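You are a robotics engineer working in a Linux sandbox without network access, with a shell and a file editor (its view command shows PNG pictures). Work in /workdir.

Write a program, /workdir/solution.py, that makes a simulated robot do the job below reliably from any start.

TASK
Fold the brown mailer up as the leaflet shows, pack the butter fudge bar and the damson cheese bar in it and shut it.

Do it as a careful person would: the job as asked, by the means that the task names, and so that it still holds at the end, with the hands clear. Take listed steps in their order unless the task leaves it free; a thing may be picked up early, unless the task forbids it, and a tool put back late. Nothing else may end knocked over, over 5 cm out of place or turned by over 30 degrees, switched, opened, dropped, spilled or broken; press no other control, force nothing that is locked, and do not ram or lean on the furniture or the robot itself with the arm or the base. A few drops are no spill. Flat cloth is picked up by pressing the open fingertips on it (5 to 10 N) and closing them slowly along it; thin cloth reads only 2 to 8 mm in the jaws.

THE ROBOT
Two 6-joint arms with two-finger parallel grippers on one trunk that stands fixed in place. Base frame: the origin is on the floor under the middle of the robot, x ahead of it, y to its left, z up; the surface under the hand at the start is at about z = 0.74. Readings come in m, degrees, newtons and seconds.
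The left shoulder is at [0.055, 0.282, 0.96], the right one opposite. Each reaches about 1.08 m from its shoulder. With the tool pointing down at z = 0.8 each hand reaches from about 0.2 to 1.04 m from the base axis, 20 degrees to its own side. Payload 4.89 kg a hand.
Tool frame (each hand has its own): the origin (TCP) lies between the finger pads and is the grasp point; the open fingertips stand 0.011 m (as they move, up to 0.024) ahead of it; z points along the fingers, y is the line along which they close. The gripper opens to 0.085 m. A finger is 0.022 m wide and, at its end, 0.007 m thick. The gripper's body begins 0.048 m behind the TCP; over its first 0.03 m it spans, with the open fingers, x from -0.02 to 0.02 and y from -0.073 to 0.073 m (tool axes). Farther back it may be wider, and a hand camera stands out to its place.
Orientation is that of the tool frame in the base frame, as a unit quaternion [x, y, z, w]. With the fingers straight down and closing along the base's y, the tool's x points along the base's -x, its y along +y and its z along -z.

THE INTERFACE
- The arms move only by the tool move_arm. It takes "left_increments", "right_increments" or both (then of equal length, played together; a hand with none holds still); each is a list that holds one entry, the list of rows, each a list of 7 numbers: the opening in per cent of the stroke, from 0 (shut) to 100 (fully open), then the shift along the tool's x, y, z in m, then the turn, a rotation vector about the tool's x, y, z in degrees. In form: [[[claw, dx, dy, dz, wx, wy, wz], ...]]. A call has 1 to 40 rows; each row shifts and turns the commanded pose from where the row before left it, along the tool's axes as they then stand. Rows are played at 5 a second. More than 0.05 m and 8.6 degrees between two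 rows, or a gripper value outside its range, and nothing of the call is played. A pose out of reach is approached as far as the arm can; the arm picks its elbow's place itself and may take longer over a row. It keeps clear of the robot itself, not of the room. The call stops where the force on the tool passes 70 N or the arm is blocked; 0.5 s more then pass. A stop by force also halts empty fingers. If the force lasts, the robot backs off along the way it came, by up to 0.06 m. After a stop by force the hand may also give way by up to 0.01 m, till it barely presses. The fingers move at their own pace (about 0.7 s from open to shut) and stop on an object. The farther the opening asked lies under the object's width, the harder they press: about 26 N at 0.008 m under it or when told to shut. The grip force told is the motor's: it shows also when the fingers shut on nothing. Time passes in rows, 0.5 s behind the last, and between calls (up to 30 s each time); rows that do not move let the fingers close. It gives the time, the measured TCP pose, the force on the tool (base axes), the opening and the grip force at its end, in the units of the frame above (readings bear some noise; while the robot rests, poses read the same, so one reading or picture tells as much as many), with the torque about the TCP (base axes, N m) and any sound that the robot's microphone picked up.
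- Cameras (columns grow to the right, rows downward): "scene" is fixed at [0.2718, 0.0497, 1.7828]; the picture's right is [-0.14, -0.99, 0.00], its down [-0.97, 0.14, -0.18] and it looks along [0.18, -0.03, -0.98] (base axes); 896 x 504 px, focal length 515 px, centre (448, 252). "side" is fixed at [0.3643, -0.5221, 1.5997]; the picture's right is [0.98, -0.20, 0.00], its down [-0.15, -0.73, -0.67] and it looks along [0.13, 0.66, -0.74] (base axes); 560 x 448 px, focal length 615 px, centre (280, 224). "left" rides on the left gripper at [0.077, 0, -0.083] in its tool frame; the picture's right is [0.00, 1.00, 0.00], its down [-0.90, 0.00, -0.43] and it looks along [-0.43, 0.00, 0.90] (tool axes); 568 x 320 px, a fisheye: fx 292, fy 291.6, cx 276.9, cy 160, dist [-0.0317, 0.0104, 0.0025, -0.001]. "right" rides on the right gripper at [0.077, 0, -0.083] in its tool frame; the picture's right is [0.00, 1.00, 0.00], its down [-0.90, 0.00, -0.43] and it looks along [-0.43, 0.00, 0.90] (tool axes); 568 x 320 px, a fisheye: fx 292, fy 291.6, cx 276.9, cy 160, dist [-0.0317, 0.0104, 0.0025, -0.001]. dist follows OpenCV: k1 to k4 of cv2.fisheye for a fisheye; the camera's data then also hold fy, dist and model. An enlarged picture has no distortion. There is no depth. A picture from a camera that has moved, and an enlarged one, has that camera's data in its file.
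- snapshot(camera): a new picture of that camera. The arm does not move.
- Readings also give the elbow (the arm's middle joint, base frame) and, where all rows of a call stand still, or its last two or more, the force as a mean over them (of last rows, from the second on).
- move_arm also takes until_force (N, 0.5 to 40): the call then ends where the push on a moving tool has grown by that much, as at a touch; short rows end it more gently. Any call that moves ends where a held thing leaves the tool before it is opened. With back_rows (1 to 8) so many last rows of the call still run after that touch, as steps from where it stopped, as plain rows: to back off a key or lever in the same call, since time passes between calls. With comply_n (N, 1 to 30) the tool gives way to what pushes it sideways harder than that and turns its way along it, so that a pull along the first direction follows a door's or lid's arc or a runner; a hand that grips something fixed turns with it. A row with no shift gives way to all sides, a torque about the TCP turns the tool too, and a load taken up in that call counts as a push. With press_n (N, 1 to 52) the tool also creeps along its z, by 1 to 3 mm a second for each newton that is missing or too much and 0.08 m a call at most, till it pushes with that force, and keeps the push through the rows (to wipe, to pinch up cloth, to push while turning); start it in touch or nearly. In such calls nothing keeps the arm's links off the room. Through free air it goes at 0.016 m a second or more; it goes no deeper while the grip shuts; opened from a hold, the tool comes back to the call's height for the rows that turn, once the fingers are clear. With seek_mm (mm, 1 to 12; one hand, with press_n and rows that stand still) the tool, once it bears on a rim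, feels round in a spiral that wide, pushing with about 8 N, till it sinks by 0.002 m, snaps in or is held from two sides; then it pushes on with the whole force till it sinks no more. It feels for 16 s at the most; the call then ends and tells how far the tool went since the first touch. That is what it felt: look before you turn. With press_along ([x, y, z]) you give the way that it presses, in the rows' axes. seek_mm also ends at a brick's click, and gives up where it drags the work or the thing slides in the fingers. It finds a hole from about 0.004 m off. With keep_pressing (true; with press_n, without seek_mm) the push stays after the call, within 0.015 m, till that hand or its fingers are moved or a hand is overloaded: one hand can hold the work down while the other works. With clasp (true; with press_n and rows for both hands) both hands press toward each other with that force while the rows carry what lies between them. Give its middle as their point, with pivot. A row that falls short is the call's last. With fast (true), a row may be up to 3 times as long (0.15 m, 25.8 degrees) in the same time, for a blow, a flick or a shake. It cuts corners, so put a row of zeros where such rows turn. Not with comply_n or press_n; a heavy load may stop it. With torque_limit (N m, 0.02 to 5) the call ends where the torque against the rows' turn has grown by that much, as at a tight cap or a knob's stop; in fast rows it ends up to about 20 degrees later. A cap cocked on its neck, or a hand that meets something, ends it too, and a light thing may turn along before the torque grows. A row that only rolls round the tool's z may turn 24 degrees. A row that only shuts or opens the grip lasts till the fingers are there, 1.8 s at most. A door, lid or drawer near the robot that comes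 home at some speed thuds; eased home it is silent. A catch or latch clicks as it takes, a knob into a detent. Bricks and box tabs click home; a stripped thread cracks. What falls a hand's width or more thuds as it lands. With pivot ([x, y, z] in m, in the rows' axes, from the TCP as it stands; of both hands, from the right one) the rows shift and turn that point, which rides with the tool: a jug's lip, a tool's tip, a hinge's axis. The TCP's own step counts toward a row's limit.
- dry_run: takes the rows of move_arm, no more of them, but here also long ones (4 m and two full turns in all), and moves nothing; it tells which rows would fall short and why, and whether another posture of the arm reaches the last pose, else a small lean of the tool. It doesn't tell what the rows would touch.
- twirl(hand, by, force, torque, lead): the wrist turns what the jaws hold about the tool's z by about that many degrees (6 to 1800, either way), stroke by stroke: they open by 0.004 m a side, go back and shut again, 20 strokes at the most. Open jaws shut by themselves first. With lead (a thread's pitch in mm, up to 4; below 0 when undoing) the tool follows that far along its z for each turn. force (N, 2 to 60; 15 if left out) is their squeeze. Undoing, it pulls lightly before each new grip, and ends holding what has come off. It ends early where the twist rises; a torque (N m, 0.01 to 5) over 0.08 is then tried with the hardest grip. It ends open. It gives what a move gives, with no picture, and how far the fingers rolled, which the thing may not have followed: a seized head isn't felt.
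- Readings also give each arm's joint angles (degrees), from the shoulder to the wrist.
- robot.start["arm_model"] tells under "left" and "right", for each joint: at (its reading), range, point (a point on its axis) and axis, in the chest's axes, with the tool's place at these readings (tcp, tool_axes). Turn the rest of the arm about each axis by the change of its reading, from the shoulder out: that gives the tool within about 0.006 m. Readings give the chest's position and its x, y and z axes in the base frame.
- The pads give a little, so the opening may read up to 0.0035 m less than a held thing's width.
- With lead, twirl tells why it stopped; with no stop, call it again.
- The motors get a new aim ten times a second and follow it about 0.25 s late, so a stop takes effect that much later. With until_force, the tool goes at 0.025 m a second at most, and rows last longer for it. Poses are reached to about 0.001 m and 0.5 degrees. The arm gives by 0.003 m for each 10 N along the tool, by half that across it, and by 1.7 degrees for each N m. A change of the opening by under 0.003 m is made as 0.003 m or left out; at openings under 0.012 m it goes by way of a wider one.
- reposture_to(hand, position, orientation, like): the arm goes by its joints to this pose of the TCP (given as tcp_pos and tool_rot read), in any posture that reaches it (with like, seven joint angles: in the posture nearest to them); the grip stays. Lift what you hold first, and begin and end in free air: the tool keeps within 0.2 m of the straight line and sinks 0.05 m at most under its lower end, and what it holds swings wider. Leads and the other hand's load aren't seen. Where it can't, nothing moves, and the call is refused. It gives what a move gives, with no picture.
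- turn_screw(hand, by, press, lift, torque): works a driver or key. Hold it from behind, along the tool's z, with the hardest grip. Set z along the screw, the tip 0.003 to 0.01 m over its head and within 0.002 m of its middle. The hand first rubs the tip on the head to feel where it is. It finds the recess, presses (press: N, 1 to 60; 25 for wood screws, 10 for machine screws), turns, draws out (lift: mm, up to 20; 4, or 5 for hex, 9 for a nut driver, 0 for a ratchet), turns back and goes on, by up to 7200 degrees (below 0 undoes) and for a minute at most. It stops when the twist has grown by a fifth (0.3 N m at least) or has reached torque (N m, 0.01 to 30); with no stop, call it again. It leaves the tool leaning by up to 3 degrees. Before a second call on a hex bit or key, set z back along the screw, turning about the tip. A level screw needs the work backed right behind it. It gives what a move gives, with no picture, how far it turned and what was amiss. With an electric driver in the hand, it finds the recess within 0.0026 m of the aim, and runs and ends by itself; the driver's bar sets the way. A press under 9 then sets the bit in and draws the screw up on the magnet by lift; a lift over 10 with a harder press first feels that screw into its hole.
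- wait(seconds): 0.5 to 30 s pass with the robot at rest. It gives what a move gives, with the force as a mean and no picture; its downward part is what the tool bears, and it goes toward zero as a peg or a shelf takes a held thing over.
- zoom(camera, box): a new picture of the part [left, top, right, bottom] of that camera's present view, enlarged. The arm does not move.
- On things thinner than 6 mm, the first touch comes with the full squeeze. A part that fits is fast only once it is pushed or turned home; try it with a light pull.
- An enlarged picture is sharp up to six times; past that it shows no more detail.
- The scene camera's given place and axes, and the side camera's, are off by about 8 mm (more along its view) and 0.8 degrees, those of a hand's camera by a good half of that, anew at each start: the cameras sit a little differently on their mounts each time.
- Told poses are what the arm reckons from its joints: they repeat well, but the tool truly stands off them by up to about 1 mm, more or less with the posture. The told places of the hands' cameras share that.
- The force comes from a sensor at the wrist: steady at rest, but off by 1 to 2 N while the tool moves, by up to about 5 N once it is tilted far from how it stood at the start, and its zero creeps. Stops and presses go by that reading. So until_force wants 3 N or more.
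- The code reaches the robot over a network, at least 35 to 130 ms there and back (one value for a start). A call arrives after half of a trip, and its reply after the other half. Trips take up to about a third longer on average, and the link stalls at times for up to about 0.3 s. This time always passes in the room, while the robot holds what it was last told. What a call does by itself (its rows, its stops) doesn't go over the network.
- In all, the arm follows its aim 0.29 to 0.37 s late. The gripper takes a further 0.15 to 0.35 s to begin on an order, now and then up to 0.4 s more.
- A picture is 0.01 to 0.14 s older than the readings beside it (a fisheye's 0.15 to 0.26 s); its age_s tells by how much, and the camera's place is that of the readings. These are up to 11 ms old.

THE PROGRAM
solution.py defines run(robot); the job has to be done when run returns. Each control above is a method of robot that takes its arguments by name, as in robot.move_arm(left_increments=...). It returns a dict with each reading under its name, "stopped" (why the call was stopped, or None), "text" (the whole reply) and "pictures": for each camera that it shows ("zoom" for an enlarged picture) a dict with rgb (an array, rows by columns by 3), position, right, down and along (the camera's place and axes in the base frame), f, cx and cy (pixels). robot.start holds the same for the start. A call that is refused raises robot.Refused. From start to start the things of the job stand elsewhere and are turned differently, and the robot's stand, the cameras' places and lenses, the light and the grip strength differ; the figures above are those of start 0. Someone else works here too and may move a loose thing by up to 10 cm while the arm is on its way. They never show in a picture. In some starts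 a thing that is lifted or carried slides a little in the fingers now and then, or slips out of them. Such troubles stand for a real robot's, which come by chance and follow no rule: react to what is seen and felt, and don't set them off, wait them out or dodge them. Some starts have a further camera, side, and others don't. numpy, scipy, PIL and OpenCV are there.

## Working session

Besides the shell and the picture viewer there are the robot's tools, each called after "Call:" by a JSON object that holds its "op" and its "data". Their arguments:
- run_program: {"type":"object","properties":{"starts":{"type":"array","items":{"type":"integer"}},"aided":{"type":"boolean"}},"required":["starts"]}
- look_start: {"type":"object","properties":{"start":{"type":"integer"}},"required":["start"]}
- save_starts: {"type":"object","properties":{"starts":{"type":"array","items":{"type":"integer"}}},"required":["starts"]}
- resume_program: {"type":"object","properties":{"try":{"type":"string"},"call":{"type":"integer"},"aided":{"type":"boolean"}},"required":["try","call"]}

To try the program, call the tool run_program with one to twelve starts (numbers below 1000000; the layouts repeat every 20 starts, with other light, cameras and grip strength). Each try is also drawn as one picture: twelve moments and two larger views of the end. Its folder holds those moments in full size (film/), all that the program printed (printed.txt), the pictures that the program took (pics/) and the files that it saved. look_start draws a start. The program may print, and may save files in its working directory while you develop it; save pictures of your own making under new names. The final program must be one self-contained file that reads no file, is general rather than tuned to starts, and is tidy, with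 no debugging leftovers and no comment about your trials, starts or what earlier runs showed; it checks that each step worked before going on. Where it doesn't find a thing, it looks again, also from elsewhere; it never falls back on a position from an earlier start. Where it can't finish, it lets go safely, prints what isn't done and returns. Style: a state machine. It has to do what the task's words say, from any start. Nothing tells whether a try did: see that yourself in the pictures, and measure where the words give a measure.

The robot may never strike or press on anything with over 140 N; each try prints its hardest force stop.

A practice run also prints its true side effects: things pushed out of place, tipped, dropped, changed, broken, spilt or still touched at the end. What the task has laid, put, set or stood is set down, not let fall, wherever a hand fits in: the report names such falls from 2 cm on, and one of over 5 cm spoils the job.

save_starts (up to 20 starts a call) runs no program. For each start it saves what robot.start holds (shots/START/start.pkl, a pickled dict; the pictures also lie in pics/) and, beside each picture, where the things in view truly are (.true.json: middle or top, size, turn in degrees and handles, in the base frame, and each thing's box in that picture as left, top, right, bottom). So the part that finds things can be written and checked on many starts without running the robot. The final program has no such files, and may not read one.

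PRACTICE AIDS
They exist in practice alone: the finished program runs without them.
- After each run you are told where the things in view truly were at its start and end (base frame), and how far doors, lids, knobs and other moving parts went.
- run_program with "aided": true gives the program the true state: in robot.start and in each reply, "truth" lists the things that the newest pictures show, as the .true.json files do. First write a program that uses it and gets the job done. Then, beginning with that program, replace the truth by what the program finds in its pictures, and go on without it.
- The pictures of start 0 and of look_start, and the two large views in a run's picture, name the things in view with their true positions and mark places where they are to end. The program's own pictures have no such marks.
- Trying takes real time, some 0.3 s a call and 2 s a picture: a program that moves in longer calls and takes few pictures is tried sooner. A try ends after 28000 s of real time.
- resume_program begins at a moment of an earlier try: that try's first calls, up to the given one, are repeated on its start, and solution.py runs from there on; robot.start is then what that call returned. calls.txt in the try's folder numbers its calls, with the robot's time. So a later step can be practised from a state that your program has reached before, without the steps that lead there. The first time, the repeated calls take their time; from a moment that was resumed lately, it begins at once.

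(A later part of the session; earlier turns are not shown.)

View /workdir/pics/mont0.png

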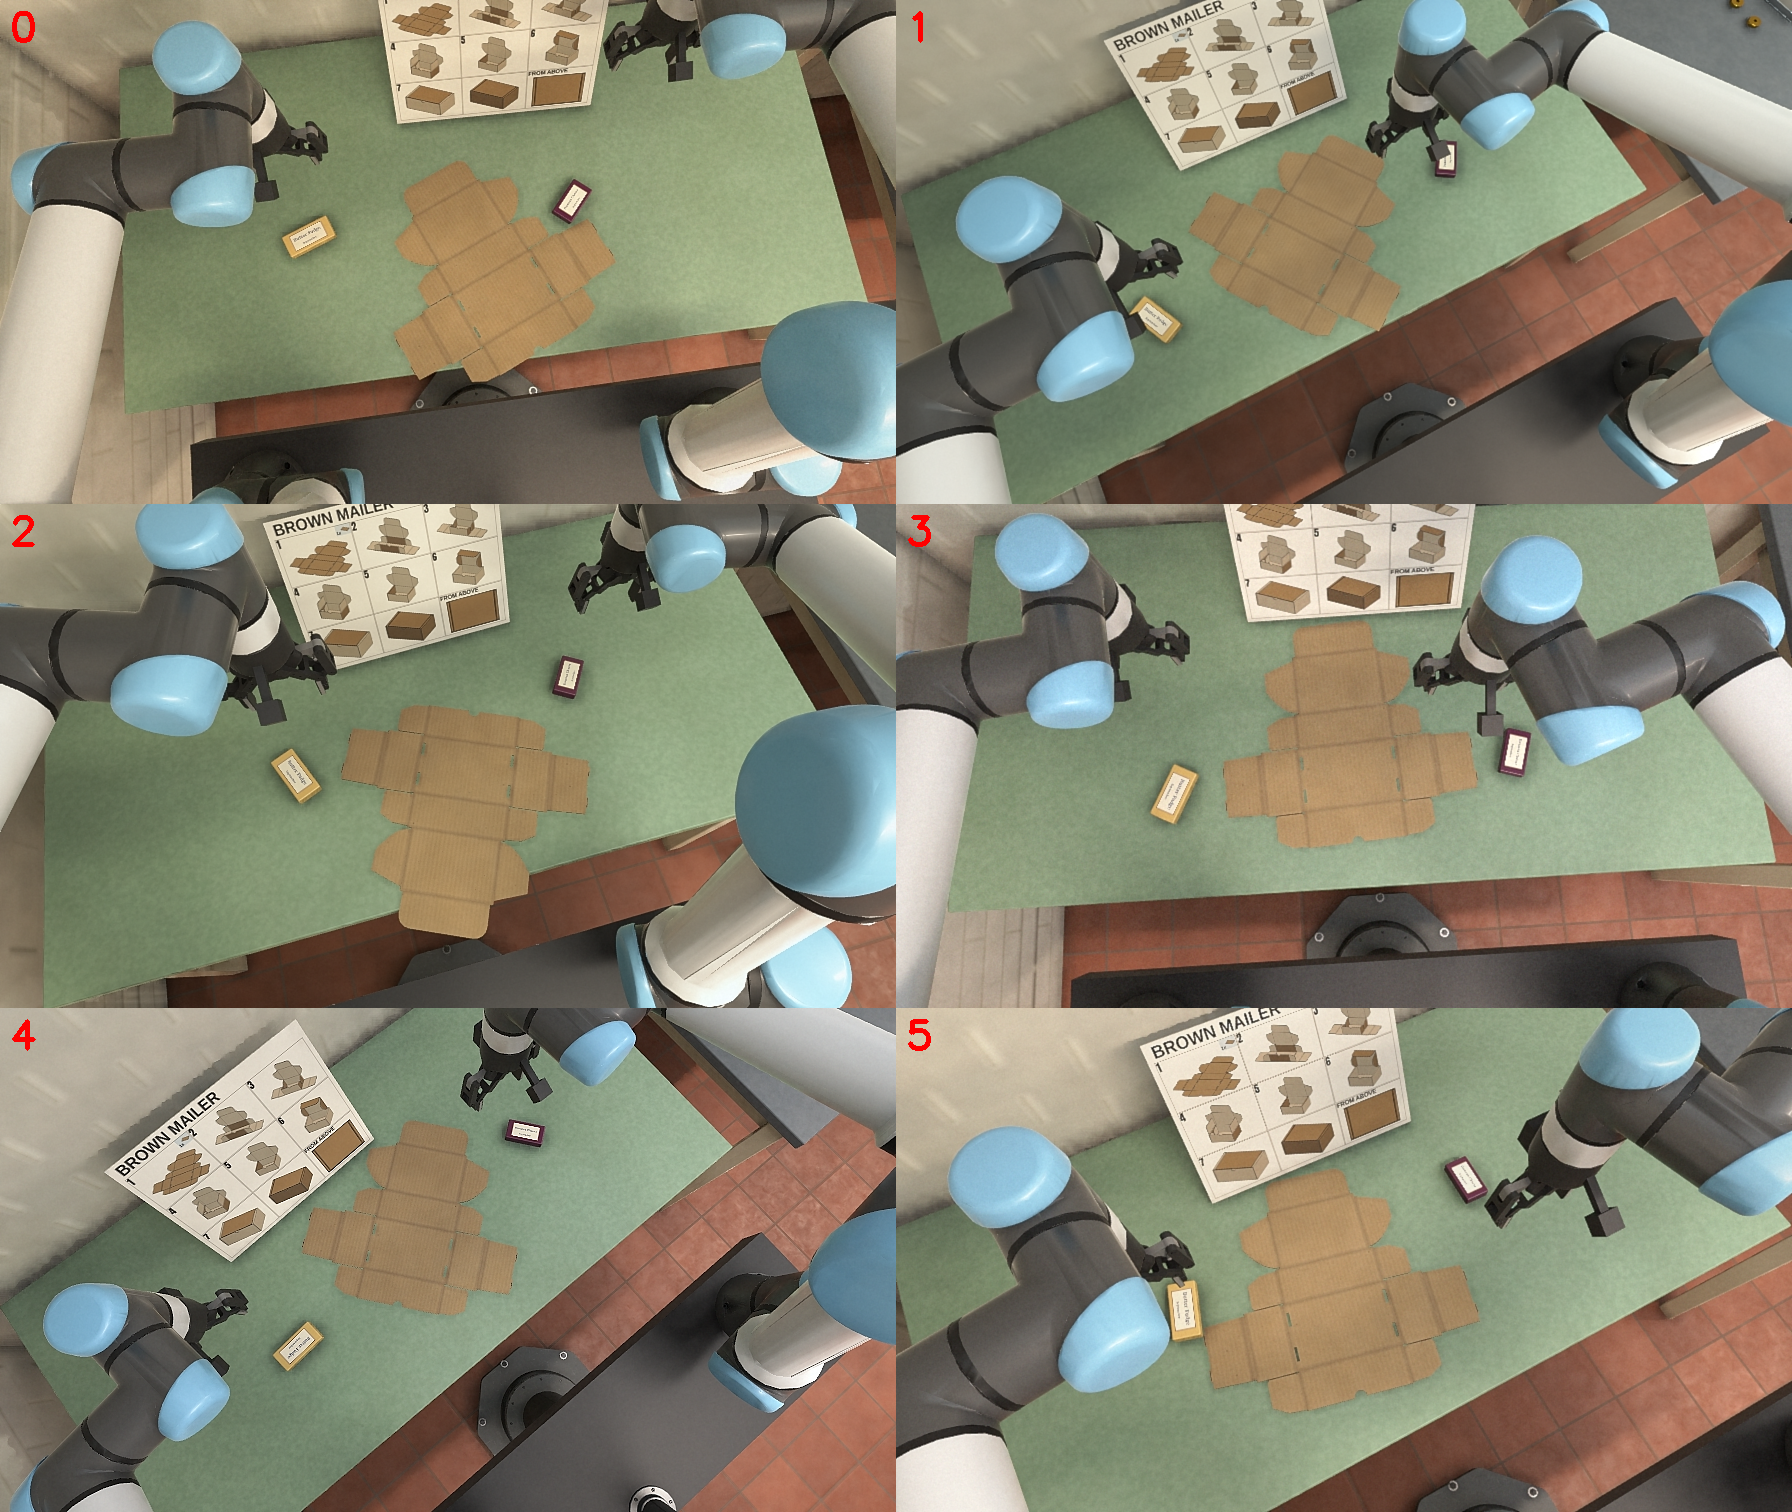

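View /workdir/pics/mont6.png

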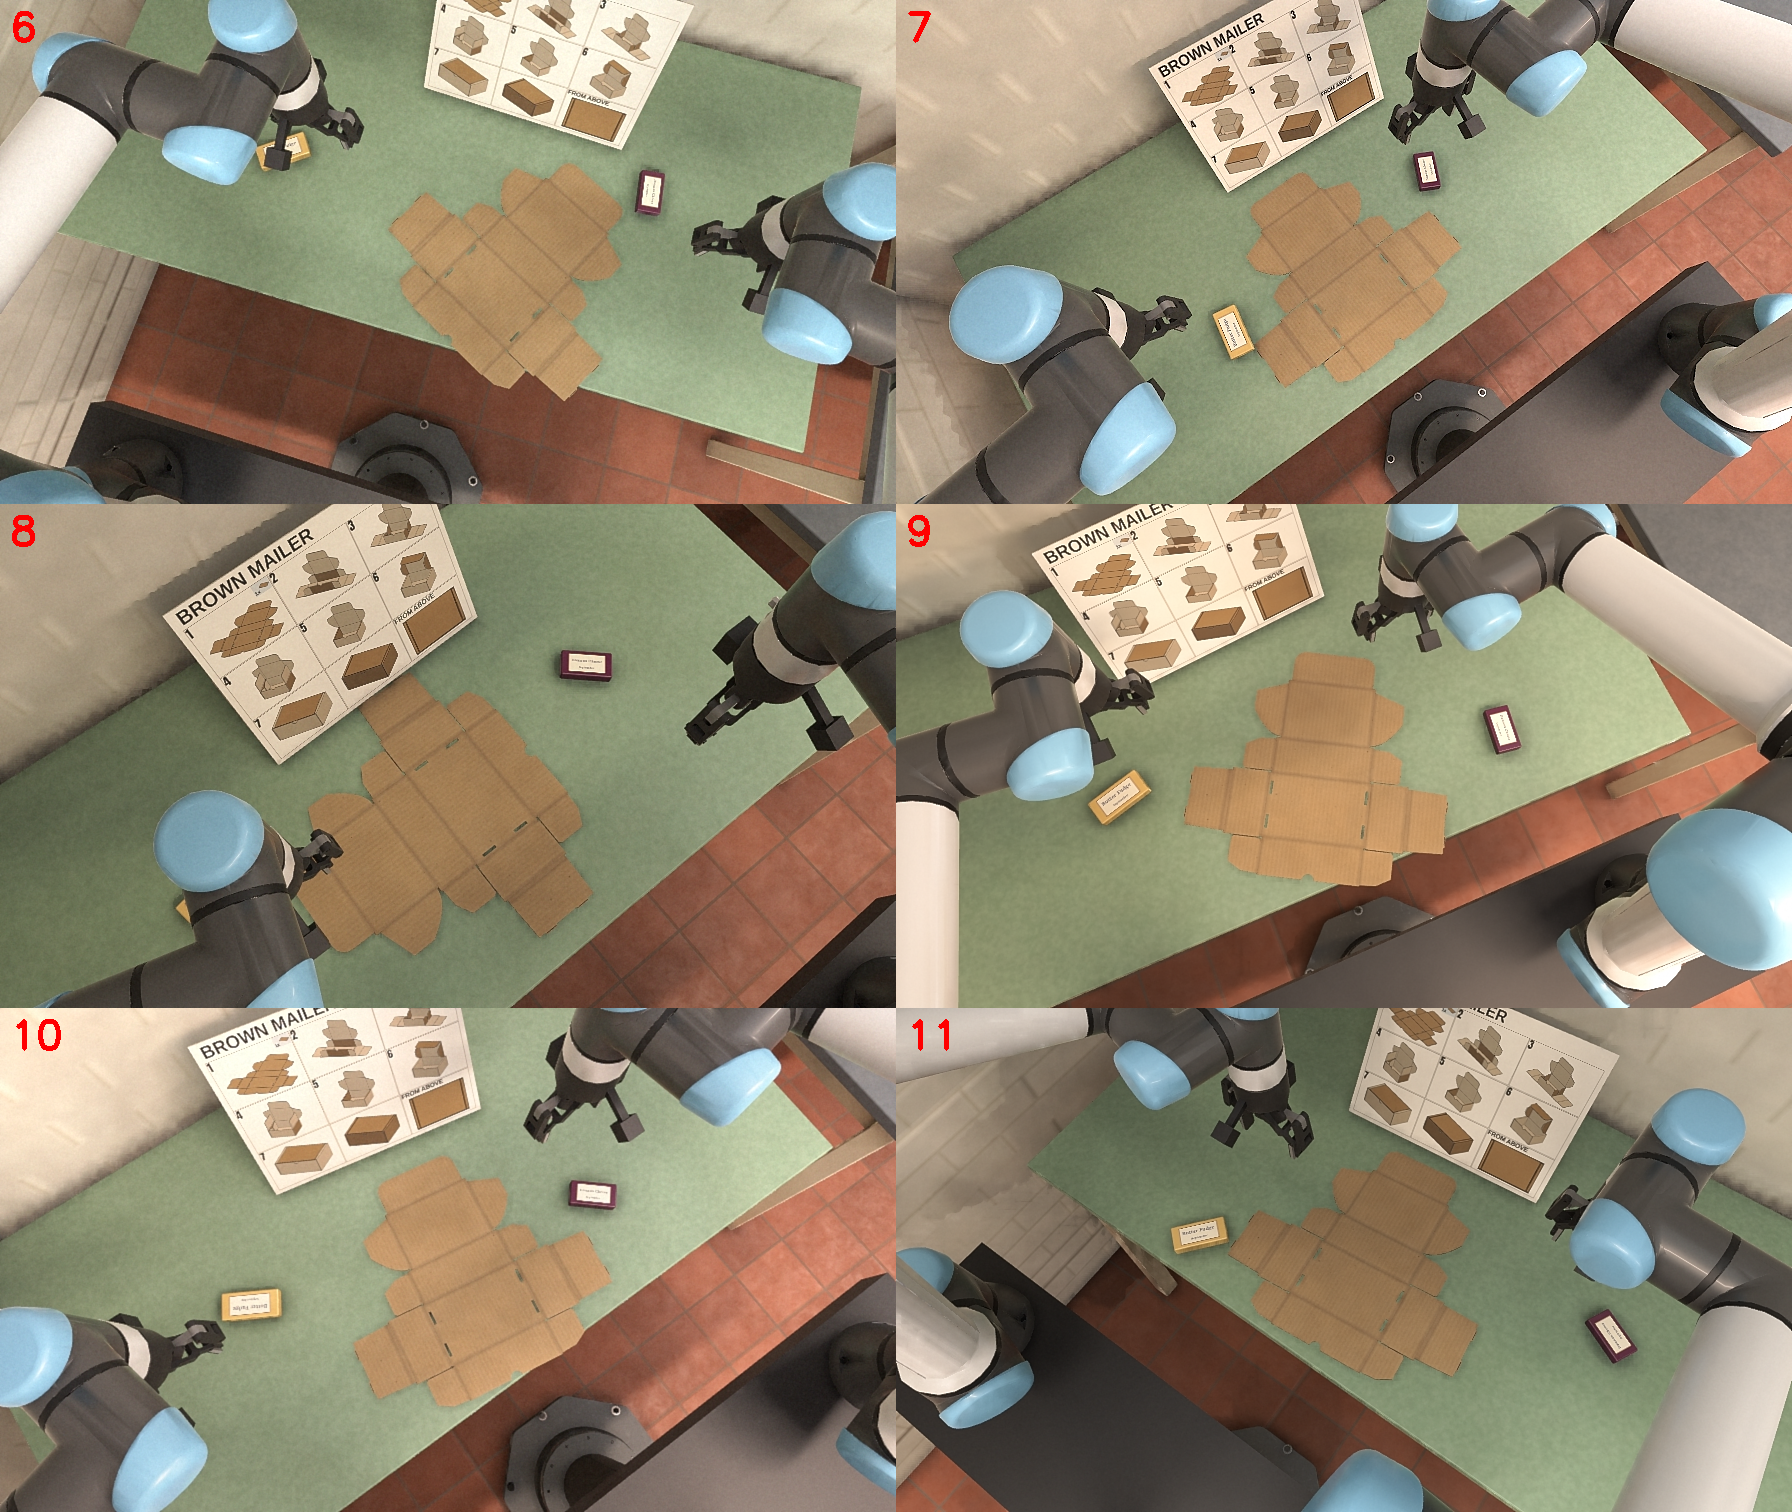

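View /workdir/pics/mont12.png

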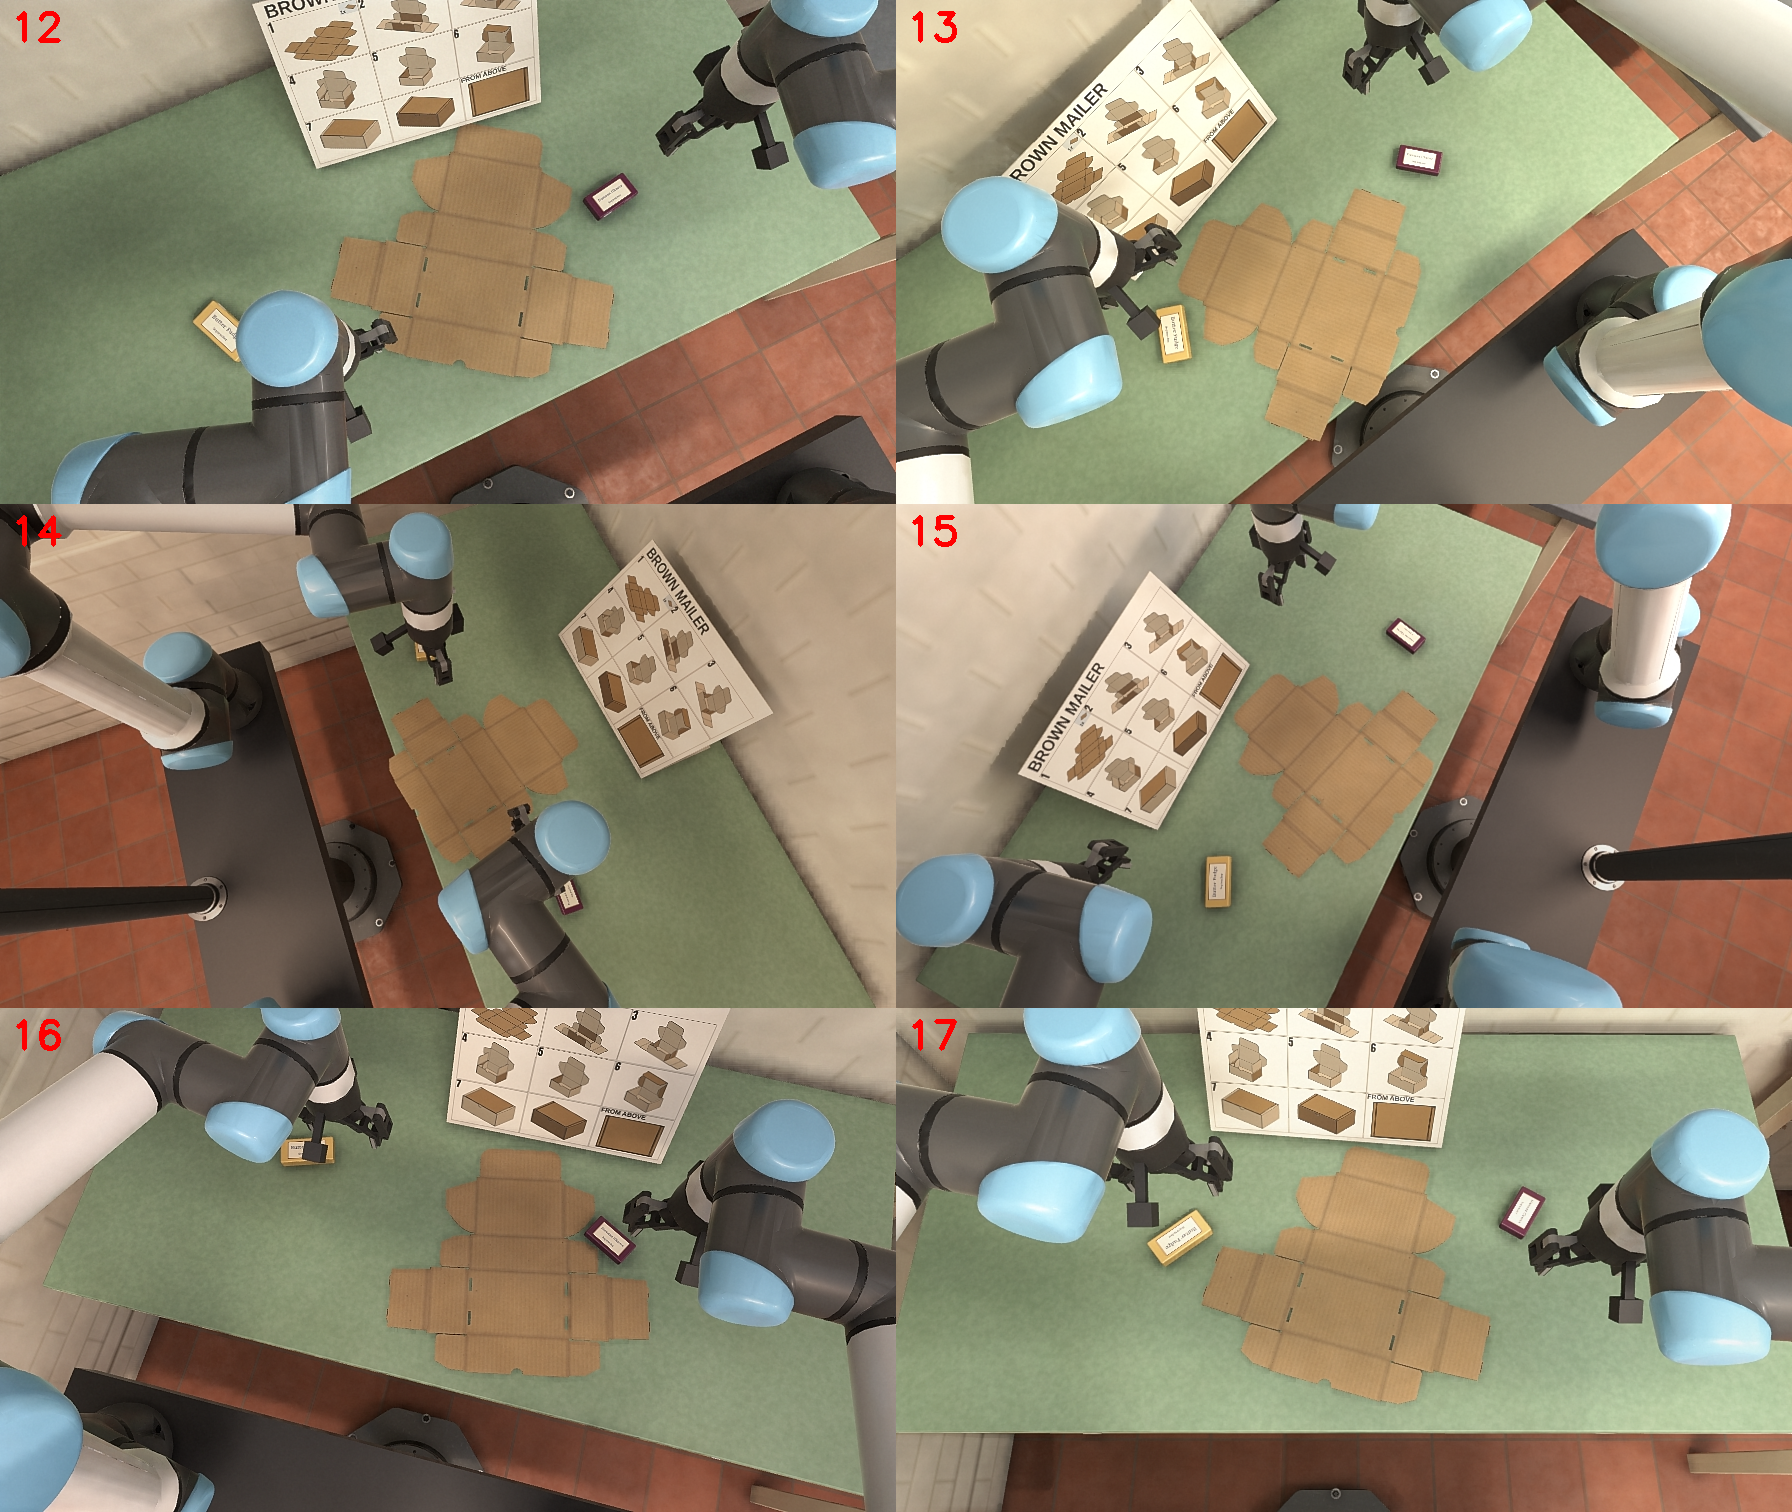

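View /workdir/shots/19/pics/000_scene.png

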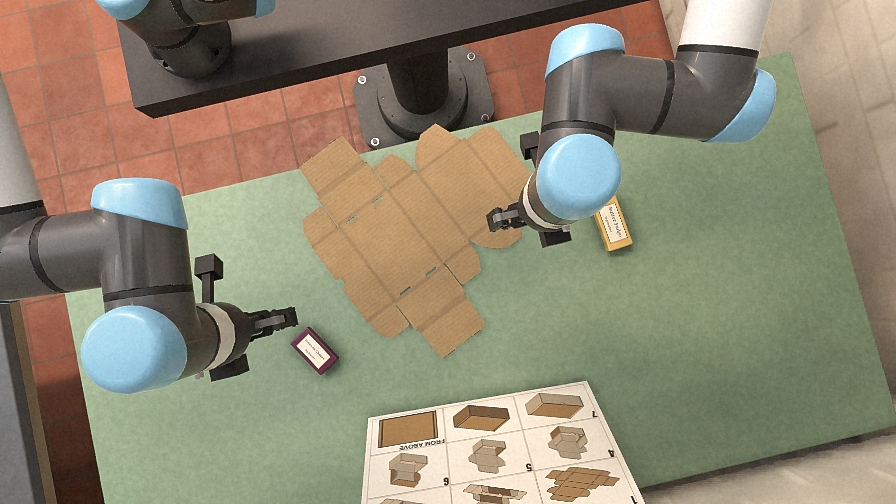

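```bash
cd /workdir; cat > solution.py <<'E'
import numpy as np, cv2, json
def run(robot):
    def sv(n,r,c='zoom'):
        cv2.imwrite(n+'.png', r['pictures'][c]['rgb'][:,:,::-1])
    sv('leaf_all', robot.zoom(camera='scene', box=[250,20,520,200]))
    sv('leaf_a', robot.zoom(camera='scene', box=[250,40,400,130]))
    sv('leaf_b', robot.zoom(camera='scene', box=[330,0,480,90]))
    sv('leaf_c', robot.zoom(camera='scene', box=[280,90,430,190]))
    sv('leaf_d', robot.zoom(camera='scene', box=[370,50,520,150]))
    r=robot.zoom(camera='scene', box=[290,140,620,420])
    sv('blank',r)
    print({k:v for k,v in r['pictures']['zoom'].items() if k!='rgb'}, r['pictures']['zoom']['rgb'].shape)
    print(r['text'])
    print(json.dumps(robot.start.get('truth')))
    print(dir(robot))
E
```

```text
(no output)
```

Call:
{"op": "run_program", "data": {"starts": [5], "aided": true}}

```text
start 5: the program ran to its end; ended at 1 s after 6 calls; force stops 0; side effects: none; picture: runs/002_start5/film.png
truly, at the start (base frame, m): brown mailer middle [0.59, 0.139, 0.741], turned -103.0 degrees; butter fudge bar middle [0.734, 0.37, 0.75], turned 165.0 degrees; brown mailer inside top [0.594, 0.138, 0.743], turned -103.0 degrees; damson cheese bar middle [0.732, -0.195, 0.75], turned 179.0 degrees; brown mailer left inner wall middle [0.634, 0.334, 0.741], turned to 0.0 degrees (shut 90.0, open 0.0); brown mailer right inner wall middle [0.547, -0.056, 0.741], turned to 0.0 degrees (shut 90.0, open 0.0); brown mailer left wall top middle [0.626, 0.299, 0.741], turned to 0.0 degrees (shut 90.0, open 0.0); brown mailer right wall top middle [0.555, -0.021, 0.741], turned to 0.0 degrees (shut 90.0, open 0.0); brown mailer left outer wall middle [0.618, 0.263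, 0.741], turned to -0.0 degrees (shut 90.0, open 0.0); brown mailer right outer wall middle [0.563, 0.015, 0.741], turned to -0.0 degrees (shut 90.0, open 0.0); brown mailer left back ear middle [0.705, 0.232, 0.741], turned to 0.0 degrees (shut 90.0, open 0.0); brown mailer right back ear middle [0.654, 0.006, 0.741], turned to 0.0 degrees (shut 90.0, open 0.0); brown mailer left front ear middle [0.527, 0.272, 0.741], turned to -0.0 degrees (shut 90.0, open 0.0); brown mailer right front ear middle [0.476, 0.045, 0.741], turned to -0.0 degrees (shut 90.0, open 0.0); brown mailer left lid wing middle [0.793, 0.203, 0.741], turned to 0.0 degrees (shut 90.0, open 0.0); brown mailer right lid wing middle [0.747, -0.006, 0.741], turned to 0.0 degrees (shut 90.0, open 0.0)
truly, at the end (base frame, m): brown mailer middle [0.59, 0.139, 0.741], turned -103.0 degrees; butter fudge bar middle [0.734, 0.37, 0.75], turned 165.0 degrees; brown mailer inside top [0.594, 0.138, 0.743], turned -103.0 degrees; damson cheese bar middle [0.732, -0.195, 0.75], turned 179.0 degrees; brown mailer left inner wall middle [0.634, 0.334, 0.741], turned to 0.0 degrees (shut 90.0, open 0.0); brown mailer right inner wall middle [0.547, -0.056, 0.741], turned to 0.0 degrees (shut 90.0, open 0.0); brown mailer left wall top middle [0.626, 0.299, 0.741], turned to 0.0 degrees (shut 90.0, open 0.0); brown mailer right wall top middle [0.555, -0.021, 0.741], turned to 0.0 degrees (shut 90.0, open 0.0); brown mailer left outer wall middle [0.618, 0.263, 0.741], turned to -0.0 degrees (shut 90.0, open 0.0); brown mailer right outer wall middle [0.563, 0.015, 0.741], turned to -0.0 degrees (shut 90.0, open 0.0); brown mailer left back ear middle [0.705, 0.232, 0.741], turned to 0.0 degrees (shut 90.0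, open 0.0); brown mailer right back ear middle [0.654, 0.006, 0.741], turned to 0.0 degrees (shut 90.0, open 0.0); brown mailer left front ear middle [0.527, 0.272, 0.741], turned to -0.0 degrees (shut 90.0, open 0.0); brown mailer right front ear middle [0.476, 0.045, 0.741], turned to -0.0 degrees (shut 90.0, open 0.0); brown mailer left lid wing middle [0.793, 0.203, 0.741], turned to 0.0 degrees (shut 90.0, open 0.0); brown mailer right lid wing middle [0.747, -0.006, 0.741], turned to 0.0 degrees (shut 90.0, open 0.0)
truly, parts that move: brown mailer left inner wall turns from 90 (shut) to 0 (open) degrees: 0 at the start, 0 to 0 on the way, 0 at the end; brown mailer right inner wall turns from 90 (shut) to 0 (open) degrees: 0 at the start, 0 to 0 on the way, 0 at the end; brown mailer left wall top turns from 90 (shut) to 0 (open) degrees: 0 at the start, 0 to 0 on the way, 0 at the end; brown mailer right wall top turns from 90 (shut) to 0 (open) degrees: 0 at the start, 0 to 0 on the way, 0 at the end; brown mailer left outer wall turns from 90 (shut) to 0 (open) degrees: -0 at the start, -0 to -0 on the way, -0 at the end; brown mailer right outer wall turns from 90 (shut) to 0 (open) degrees: -0 at the start, -0 to -0 on the way, -0 at the end; brown mailer left back ear turns from 90 (shut) to 0 (open) degrees: 0 at the start, 0 to 0 on the way, 0 at the end; brown mailer right back ear turns from 90 (shut) to 0 (open) degrees: 0 at the start, 0 to 0 on the way, 0 at the end
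": "turns", "axis": [0.98, -0.22, 0.0], "pivot": [0.625, 0.295, 0.741], "now": 0.0, "shut_open": [90.0, 0.0]}, {"name": "brown mailer right wall top", "centre": [0.555, -0.021, 0.741], "moves": "turns", "axis": [-0.98, 0.22, 0.0], "pivot": [0.556, -0.018, 0.741], "now": 0.0, "shut_open": [90.0, 0.0]}, {"name": "brown mailer left outer wall", "centre": [0.618, 0.263, 0.741], "moves": "turns", "axis": [0.98, -0.22, 0.0], "pivot": [0.611, 0.23, 0.741], "now": -0.0, "shut_open": [90.0, 0.0]}, {"name": "brown mailer right outer wall", "centre": [0.563, 0.015, 0.741], "moves": "turns", "axis": [-0.98, 0.22, 0.0], "pivot": [0.57, 0.048, 0.741], "now": -0.0, "shut_open": [90.0, 0.0]}, {"name": "brown mailer left back ear", "centre": [0.705, 0.232, 0.741], "handles": [[0.705, 0.253, 0.741]], "moves": "turns", "axis": [0.98, -0.22, 0.0], "pivot": [0.701, 0.206, 0.741], "now": 0.0, "shut_open": [90.0, 0.0]}, {"name": "brown mailer right back ear", "centre": [0.654, 0.006, 0.741], "handles": [[0.646, -0.014, 0.741]], "moves": "turns", "axis": [-0.98, 0.22, 0.0], "pivot": [0.662, 0.031, 0.741], "now": 0.0, "shut_open": [90.0, 0.0]}, {"name": "brown mailer left front ear", "centre": [0.527, 0.272, 0.741], "handles": [[0.535, 0.291, 0.741]], "moves": "turns", "axis": [0.98, -0.22, 0.0], "pivot": [0.519, 0.247, 0.741], "now": -0.0, "shut_open": [90.0, 0.0]}, {"name": "brown mailer right front ear", "centre": [0.476, 0.045, 0.741], "handles": [[0.476, 0.024, 0.741]], "moves": "turns", "axis": [-0.98, 0.22, 0.0], "pivot": [0.48, 0.071, 0.741], "now": -0.0, "shut_open": [90.0, 0.0]}, {"name": "brown mailer left lid wing", "centre": [0.793, 0.203, 0.741], "handles": [[0.81, 0.225, 0.741]], "moves": "turns", "axis": [0.98, -0.22, 0.0], "pivot": [0.786, 0.179, 0.741], "now": 0.0, "shut_open":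 [90.0, 0.0]}, {"name": "brown mailer right lid wing", "centre": [0.747, -0.006, 0.741], "handles": [[0.753, -0.033, 0.741]], "moves": "turns", "axis": [-0.98, 0.22, 0.0], "pivot": [0.75, 0.019, 0.741], "now": 0.0, "shut_open": [90.0, 0.0]}]
['Refused', '__class__', '__delattr__', '__dict__', '__dir__', '__doc__', '__eq__', '__firstlineno__', '__format__', '__ge__', '__getattr__', '__getattribute__', '__getstate__', '__gt__', '__hash__', '__init__', '__init_subclass__', '__le__', '__lt__', '__module__', '__ne__', '__new__', '__reduce__', '__reduce_ex__', '__repr__', '__setattr__', '__sizeof__', '__static_attributes__', '__str__', '__subclasshook__', '__weakref__', '_answer', '_n', 'start']
```

```bash
cd /workdir; ls -R runs/002_start5 | head -50; head -c 600 runs/002_start5/printed.txt; python3 - <<'E'
import cv2,numpy as np
d='/workdir/runs/002_start5/'
ims=[cv2.resize(cv2.imread(d+f'leaf_{k}.png'),(896,560)) for k in 'abcd']
cv2.imwrite('/workdir/pics/leaf.png',np.vstack([np.hstack(ims[:2]),np.hstack(ims[2:])]))
E
```

```text
runs/002_start5:
blank.png
calls.txt
film
film.png
leaf_a.png
leaf_all.png
leaf_b.png
leaf_c.png
leaf_d.png
pics
printed.txt
solution.py

runs/002_start5/film:
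00_0s.png
01_0s.png
02_0s.png
03_0s.png
04_0s.png
05_0s.png
06_1s.png
07_1s.png
08_1s.png
09_1s.png
10_1s.png
11_1s.png

runs/002_start5/pics:
000_left.json
000_left.png
000_right.json
000_right.png
000_scene.json
000_scene.png
000_side.json
000_side.png
001_zoom.json
001_zoom.png
002_zoom.json
002_zoom.png
003_zoom.json
003_zoom.png
004_zoom.json
004_zoom.png
005_zoom.json
005_zoom.png
006_zoom.json
006_zoom.png
{'position': array([0.3766, 0.2421, 1.6869]), 'right': array([-0.443 , -0.8965,  0.    ]), 'down': array([-0.8375,  0.4138, -0.3569]), 'along': array([ 0.32  , -0.1581, -0.9341]), 'f': 1012.5, 'cx': 435.4, 'cy': 201.6, 'age_s': 0.044} (504, 896, 3)
1.80 times; it has an f, cx and cy of its own
[{"name": "brown mailer", "centre": [0.59, 0.139, 0.741], "size": [0.186, 0.118, 0.003], "yaw": -103.0, "tilt": 0, "foot_top_z": [0.74, 0.743]}, {"name": "butter fudge bar", "centre": [0.734, 0.37, 0.75], "size": [0.1, 0.048, 0.02], "yaw": 165.0, "tilt": 0, "foot_top_z": [0.74, 0.76]}, {"name": "brown ma
```

View /workdir/pics/leaf.png

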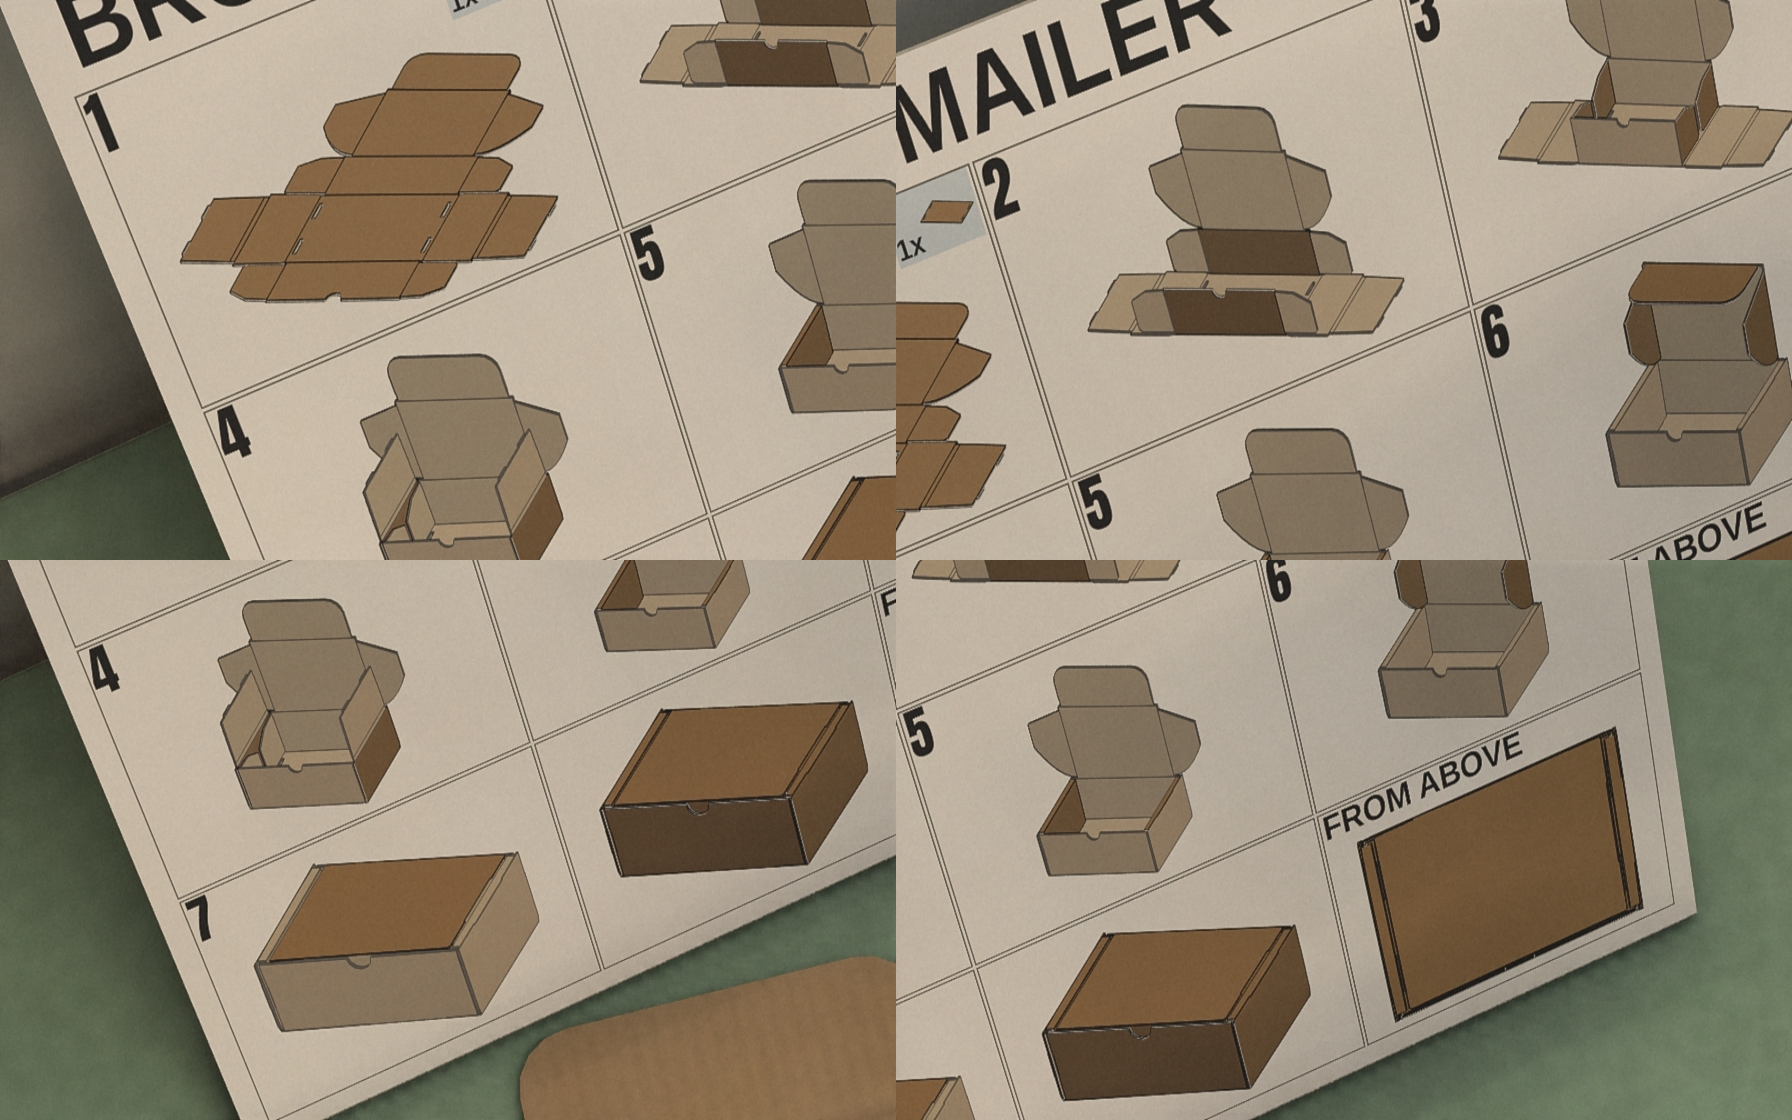

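View /workdir/runs/002_start5/blank.png

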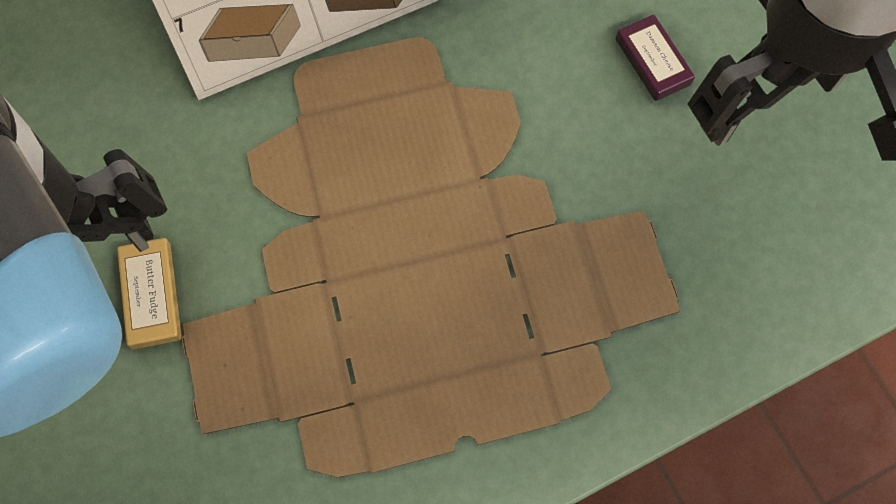

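```bash
cd /workdir; python3 - <<'E'
import json,glob,pickle,numpy as np,collections
acc=collections.defaultdict(lambda: collections.defaultdict(list))
for i in range(20):
    T={}
    for f in glob.glob(f'/workdir/shots/{i}/pics/*.true.json'):
        for t in json.load(open(f))['things']: T[t['name']]=t
    c=np.array(T['brown mailer']['centre']);a=np.radians(T['brown mailer']['yaw'])
    R=np.array([[np.cos(a),np.sin(a),0],[-np.sin(a),np.cos(a),0],[0,0,1]])
    for n,t in T.items():
        if 'pivot' in t:
            acc[n]['c'].append(R@(np.array(t['centre'])-c)); acc[n]['p'].append(R@(np.array(t['pivot'])-c)); acc[n]['ax'].append(R@np.array(t['axis']))
            if 'handles' in t: acc[n]['h'].append(R@(np.array(t['handles'][0])-c))
np.set_printoptions(precision=1,suppress=True)
for n,d in sorted(acc.items()):
    print(n,len(d['c']),{k:np.round(np.mean(v,0)*(1000 if k!='ax' else 1),1) for k,v in d.items()})
E
cat runs/002_start5/calls.txt
```

```text
brown mailer back wall 15 {'c': array([-0. , 92.8,  0. ]), 'p': array([-0.1, 59. ,  0. ]), 'ax': array([1., 0., 0.])}
brown mailer front wall 8 {'c': array([ -0. , -92.3,   0. ]), 'p': array([ -0. , -59.2,   0. ]), 'ax': array([-1., -0.,  0.])}
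brown mailer left back ear 15 {'c': array([-116.4,   91.2,    0. ]), 'p': array([-89.9,  93.3,   0. ]), 'ax': array([-0.,  1.,  0.]), 'h': array([-137. ,   87.2,    0. ])}
brown mailer left front ear 12 {'c': array([-116.2,  -91.2,    0. ]), 'p': array([-89.8, -93.3,   0. ]), 'ax': array([0., 1., 0.]), 'h': array([-136.8,  -87.2,    0. ])}
brown mailer left inner wall 14 {'c': array([-200.1,   -0.1,    0.1]), 'p': array([-167.1,   -0.2,    0.1]), 'ax': array([0., 1., 0.]), 'h': array([-225.3,   -0.1,    0.1])}
brown mailer left lid wing 15 {'c': array([-107. ,  183.9,    0. ]), 'p': array([-82.1, 182. ,   0. ]), 'ax': array([0., 1., 0.]), 'h': array([-132.1,  195.7,    0. ])}
brown mailer left outer wall 12 {'c': array([-126.9,   -0. ,    0.1]), 'p': array([-93.2,   0. ,   0. ]), 'ax': array([0., 1., 0.])}
brown mailer left wall top 16 {'c': array([-163.8,   -0.3,    0.1]), 'p': array([-160.3,   -0.2,    0.1]), 'ax': array([0., 1., 0.])}
brown mailer lid 13 {'c': array([ -0.2, 183.7,   0. ]), 'p': array([ -0.2, 126.2,   0. ]), 'ax': array([1., 0., 0.])}
brown mailer right back ear 20 {'c': array([116.2,  91.3,   0. ]), 'p': array([89.8, 93.4,  0. ]), 'ax': array([ 0., -1.,  0.]), 'h': array([136.7,  87.6,   0. ])}
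brown mailer right front ear 12 {'c': array([116.3, -91.1,   0.1]), 'p': array([ 90. , -93.1,   0. ]), 'ax': array([-0., -1.,  0.]), 'h': array([136.8, -87.2,   0.1])}
brown mailer right inner wall 17 {'c': array([200.2,   0.3,   0. ]), 'p': array([167. ,   0.2,   0. ]), 'ax': array([-0., -1.,  0.]), 'h': array([225.4,   0.3,   0. ])}
brown mailer right lid wing 18 {'c': array([106.7, 184. ,   0.1]), 'p': array([ 81.8, 181.9,   0.1]), 'ax': array([ 0., -1.,  0.]), 'h': array([131.8, 195.9,   0.1])}
brown mailer right outer wall 19 {'c': array([126.9,   0.2,   0. ]), 'p': array([93.3,  0.2,  0. ]), 'ax': array([-0., -1.,  0.])}
brown mailer right wall top 17 {'c': array([163.8,   0.1,   0. ]), 'p': array([160.4,   0.2,   0. ]), 'ax': array([-0., -1.,  0.])}
brown mailer tuck flap 11 {'c': array([ -0.5, 270.8,   0. ]), 'p': array([ -0.3, 240.8,   0. ]), 'ax': array([1., 0., 0.]), 'h': array([ -0.3, 293. ,   0. ])}
1 0.1 s zoom
2 0.2 s zoom
3 0.4 s zoom
4 0.5 s zoom
5 0.6 s zoom
6 0.8 s zoom
```

```bash
mkdir -p /workdir/dev; cd /workdir/dev; cat > lib0.py <<'E'
import numpy as np, cv2, json, time
from scipy.spatial.transform import Rotation as Rot, Slerp
np.set_printoptions(precision=4, suppress=True, linewidth=200)
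def unit(v):
    v=np.asarray(v,float); return v/np.linalg.norm(v)
def frame(z,y):
    z=unit(z); y=np.asarray(y,float); y=unit(y-z*(y@z)); return np.column_stack([np.cross(y,z),y,z])
def rot(ax,deg): return Rot.from_rotvec(unit(ax)*np.radians(deg)).as_matrix()
class Rig:
    def __init__(s,robot):
        s.r=robot; s.last=robot.start; s.n=0
        s.p={};s.R={};s.g={}
        for h in('left','right'):
            s.sync(h); s.g[h]=float(np.clip(s.last[h+'_opening']/0.085*100,0,100))
    def meas(s,h): return np.array(s.last[h+'_tcp_pos']), Rot.from_quat(s.last[h+'_tool_rot']).as_matrix()
    def sync(s,h): s.p[h],s.R[h]=s.meas(h)
    def rows(s,h,way,step,dang):
        p,R,g=s.p[h],s.R[h],s.g[h]; out=[]
        for (q,Q,G) in way:
            w=Rot.from_matrix(R.T@Q).as_rotvec()
            n=max(1,int(np.ceil(np.linalg.norm(q-p)/step)),int(np.ceil(np.degrees(np.linalg.norm(w))/dang)))
            d=(q-p)/n
            for i in range(n):
                out.append([float(G),*map(float,R.T@d),*map(float,np.degrees(w/n))])
                R=R@Rot.from_rotvec(w/n).as_matrix()
            p=q;g=G
        return out,p,R,g
    def move(s,left=None,right=None,step=0.03,dang=8,**kw):
        rs={}
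        for h,way in(('left',left),('right',right)):
            if way is not None:
                rs[h],s.p[h],s.R[h],s.g[h]=s.rows(h,way,step,dang)
        n=max(len(v) for v in rs.values())
        for h in rs: rs[h]+= [[s.g[h],0,0,0,0,0,0]]*(n-len(rs[h]))
        for i in range(0,n,40):
            t=time.time()
            s.last=s.r.move_arm(**{h+'_increments':[v[i:i+40]] for h,v in rs.items()},**kw)
            s.n+=1
            if s.last['stopped']:
                for h in rs: s.sync(h)
                break
        for h in rs:
            p,R=s.meas(h)
            print(f"[{s.n}] t={s.last['time']:.1f} {h} n={n} p={p} err={(p-s.p[h])*1000} da={np.degrees(Rot.from_matrix(R.T@s.R[h]).magnitude()):.2f} F={s.last[h+'_contact_force']} o={s.last[h+'_opening']} stop={s.last['stopped']}")
        return s.last
    def truth(s,r=None):
        r=r or s.last
        return {t['name'].replace('brown mailer ',''):t for t in r.get('truth',[])}
    def save(s,n,r,c='zoom'):
        cv2.imwrite(n+'.png', r['pictures'][c]['rgb'][:,:,::-1])
E
cat > t1.py <<'E'
def run(robot):
    g=Rig(robot)
    T=g.truth(); c=np.array(T['brown mailer']['centre']); a=np.radians(T['brown mailer']['yaw'])
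    U=np.array([np.cos(a),np.sin(a),0]);V=np.array([-np.sin(a),np.cos(a),0]);Z=np.array([0,0,1.])
    B=lambda u,v,z: c*[1,1,0]+U*u/1000+V*v/1000+Z*(0.74+z/1000)
    D=frame([0,0,-1],[0,1,0])
    r=g.move(left=[(np.array([0.5,0.45,1.0]),D,0)],right=[(np.array([0.5,-0.45,1.0]),D,0)])
    print(r['text'],list(r['pictures']),len(r.get('truth',[])))
    P=r['pictures']['scene'] if 'scene' in r['pictures'] else robot.start['pictures']['scene']
    for k,(u,v) in enumerate([(0,0),(170,0),(-170,0),(0,220),(90,-90),(90,90),(90,200)]):
        d=B(u,v,3)-P['position']; x=P['cx']+P['f']*(d@P['right'])/(d@P['along']); y=P['cy']+P['f']*(d@P['down'])/(d@P['along'])
        robot.zoom(camera='scene',box=[int(x-90),int(y-55),int(x+90),int(y+55)])
    r=g.move(right=[(B(60,0,100),D,0)])
    r=g.move(right=[(B(60,0,35),D,0)])
    r=g.move(right=[(B(60,0,15),D,0)],until_force=5,step=0.002)
    print(r['text'])
    r=g.move(right=[(g.p['right'],g.R['right'],0)]*3)
    r=g.move(right=[(g.p['right']-Z*0.003,g.R['right'],0)]*3)
    r=g.move(right=[(g.p['right'],g.R['right'],0)]*3)
    r=g.move(right=[(g.p['right'],g.R['right'],0)]*3)
    r=g.move(right=[(g.p['right'],g.R['right'],0)]*3)
    r=g.move(right=[(g.p['right']+Z*0.003,g.R['right'],0)]*3)
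    r=g.move(right=[(B(60,0,100),D,0)])
    print(r['text'])
    robot.zoom(camera='side',box=[100,200,400,448])
E
cat lib0.py t1.py > ../solution.py
```

```text
(no output)
```

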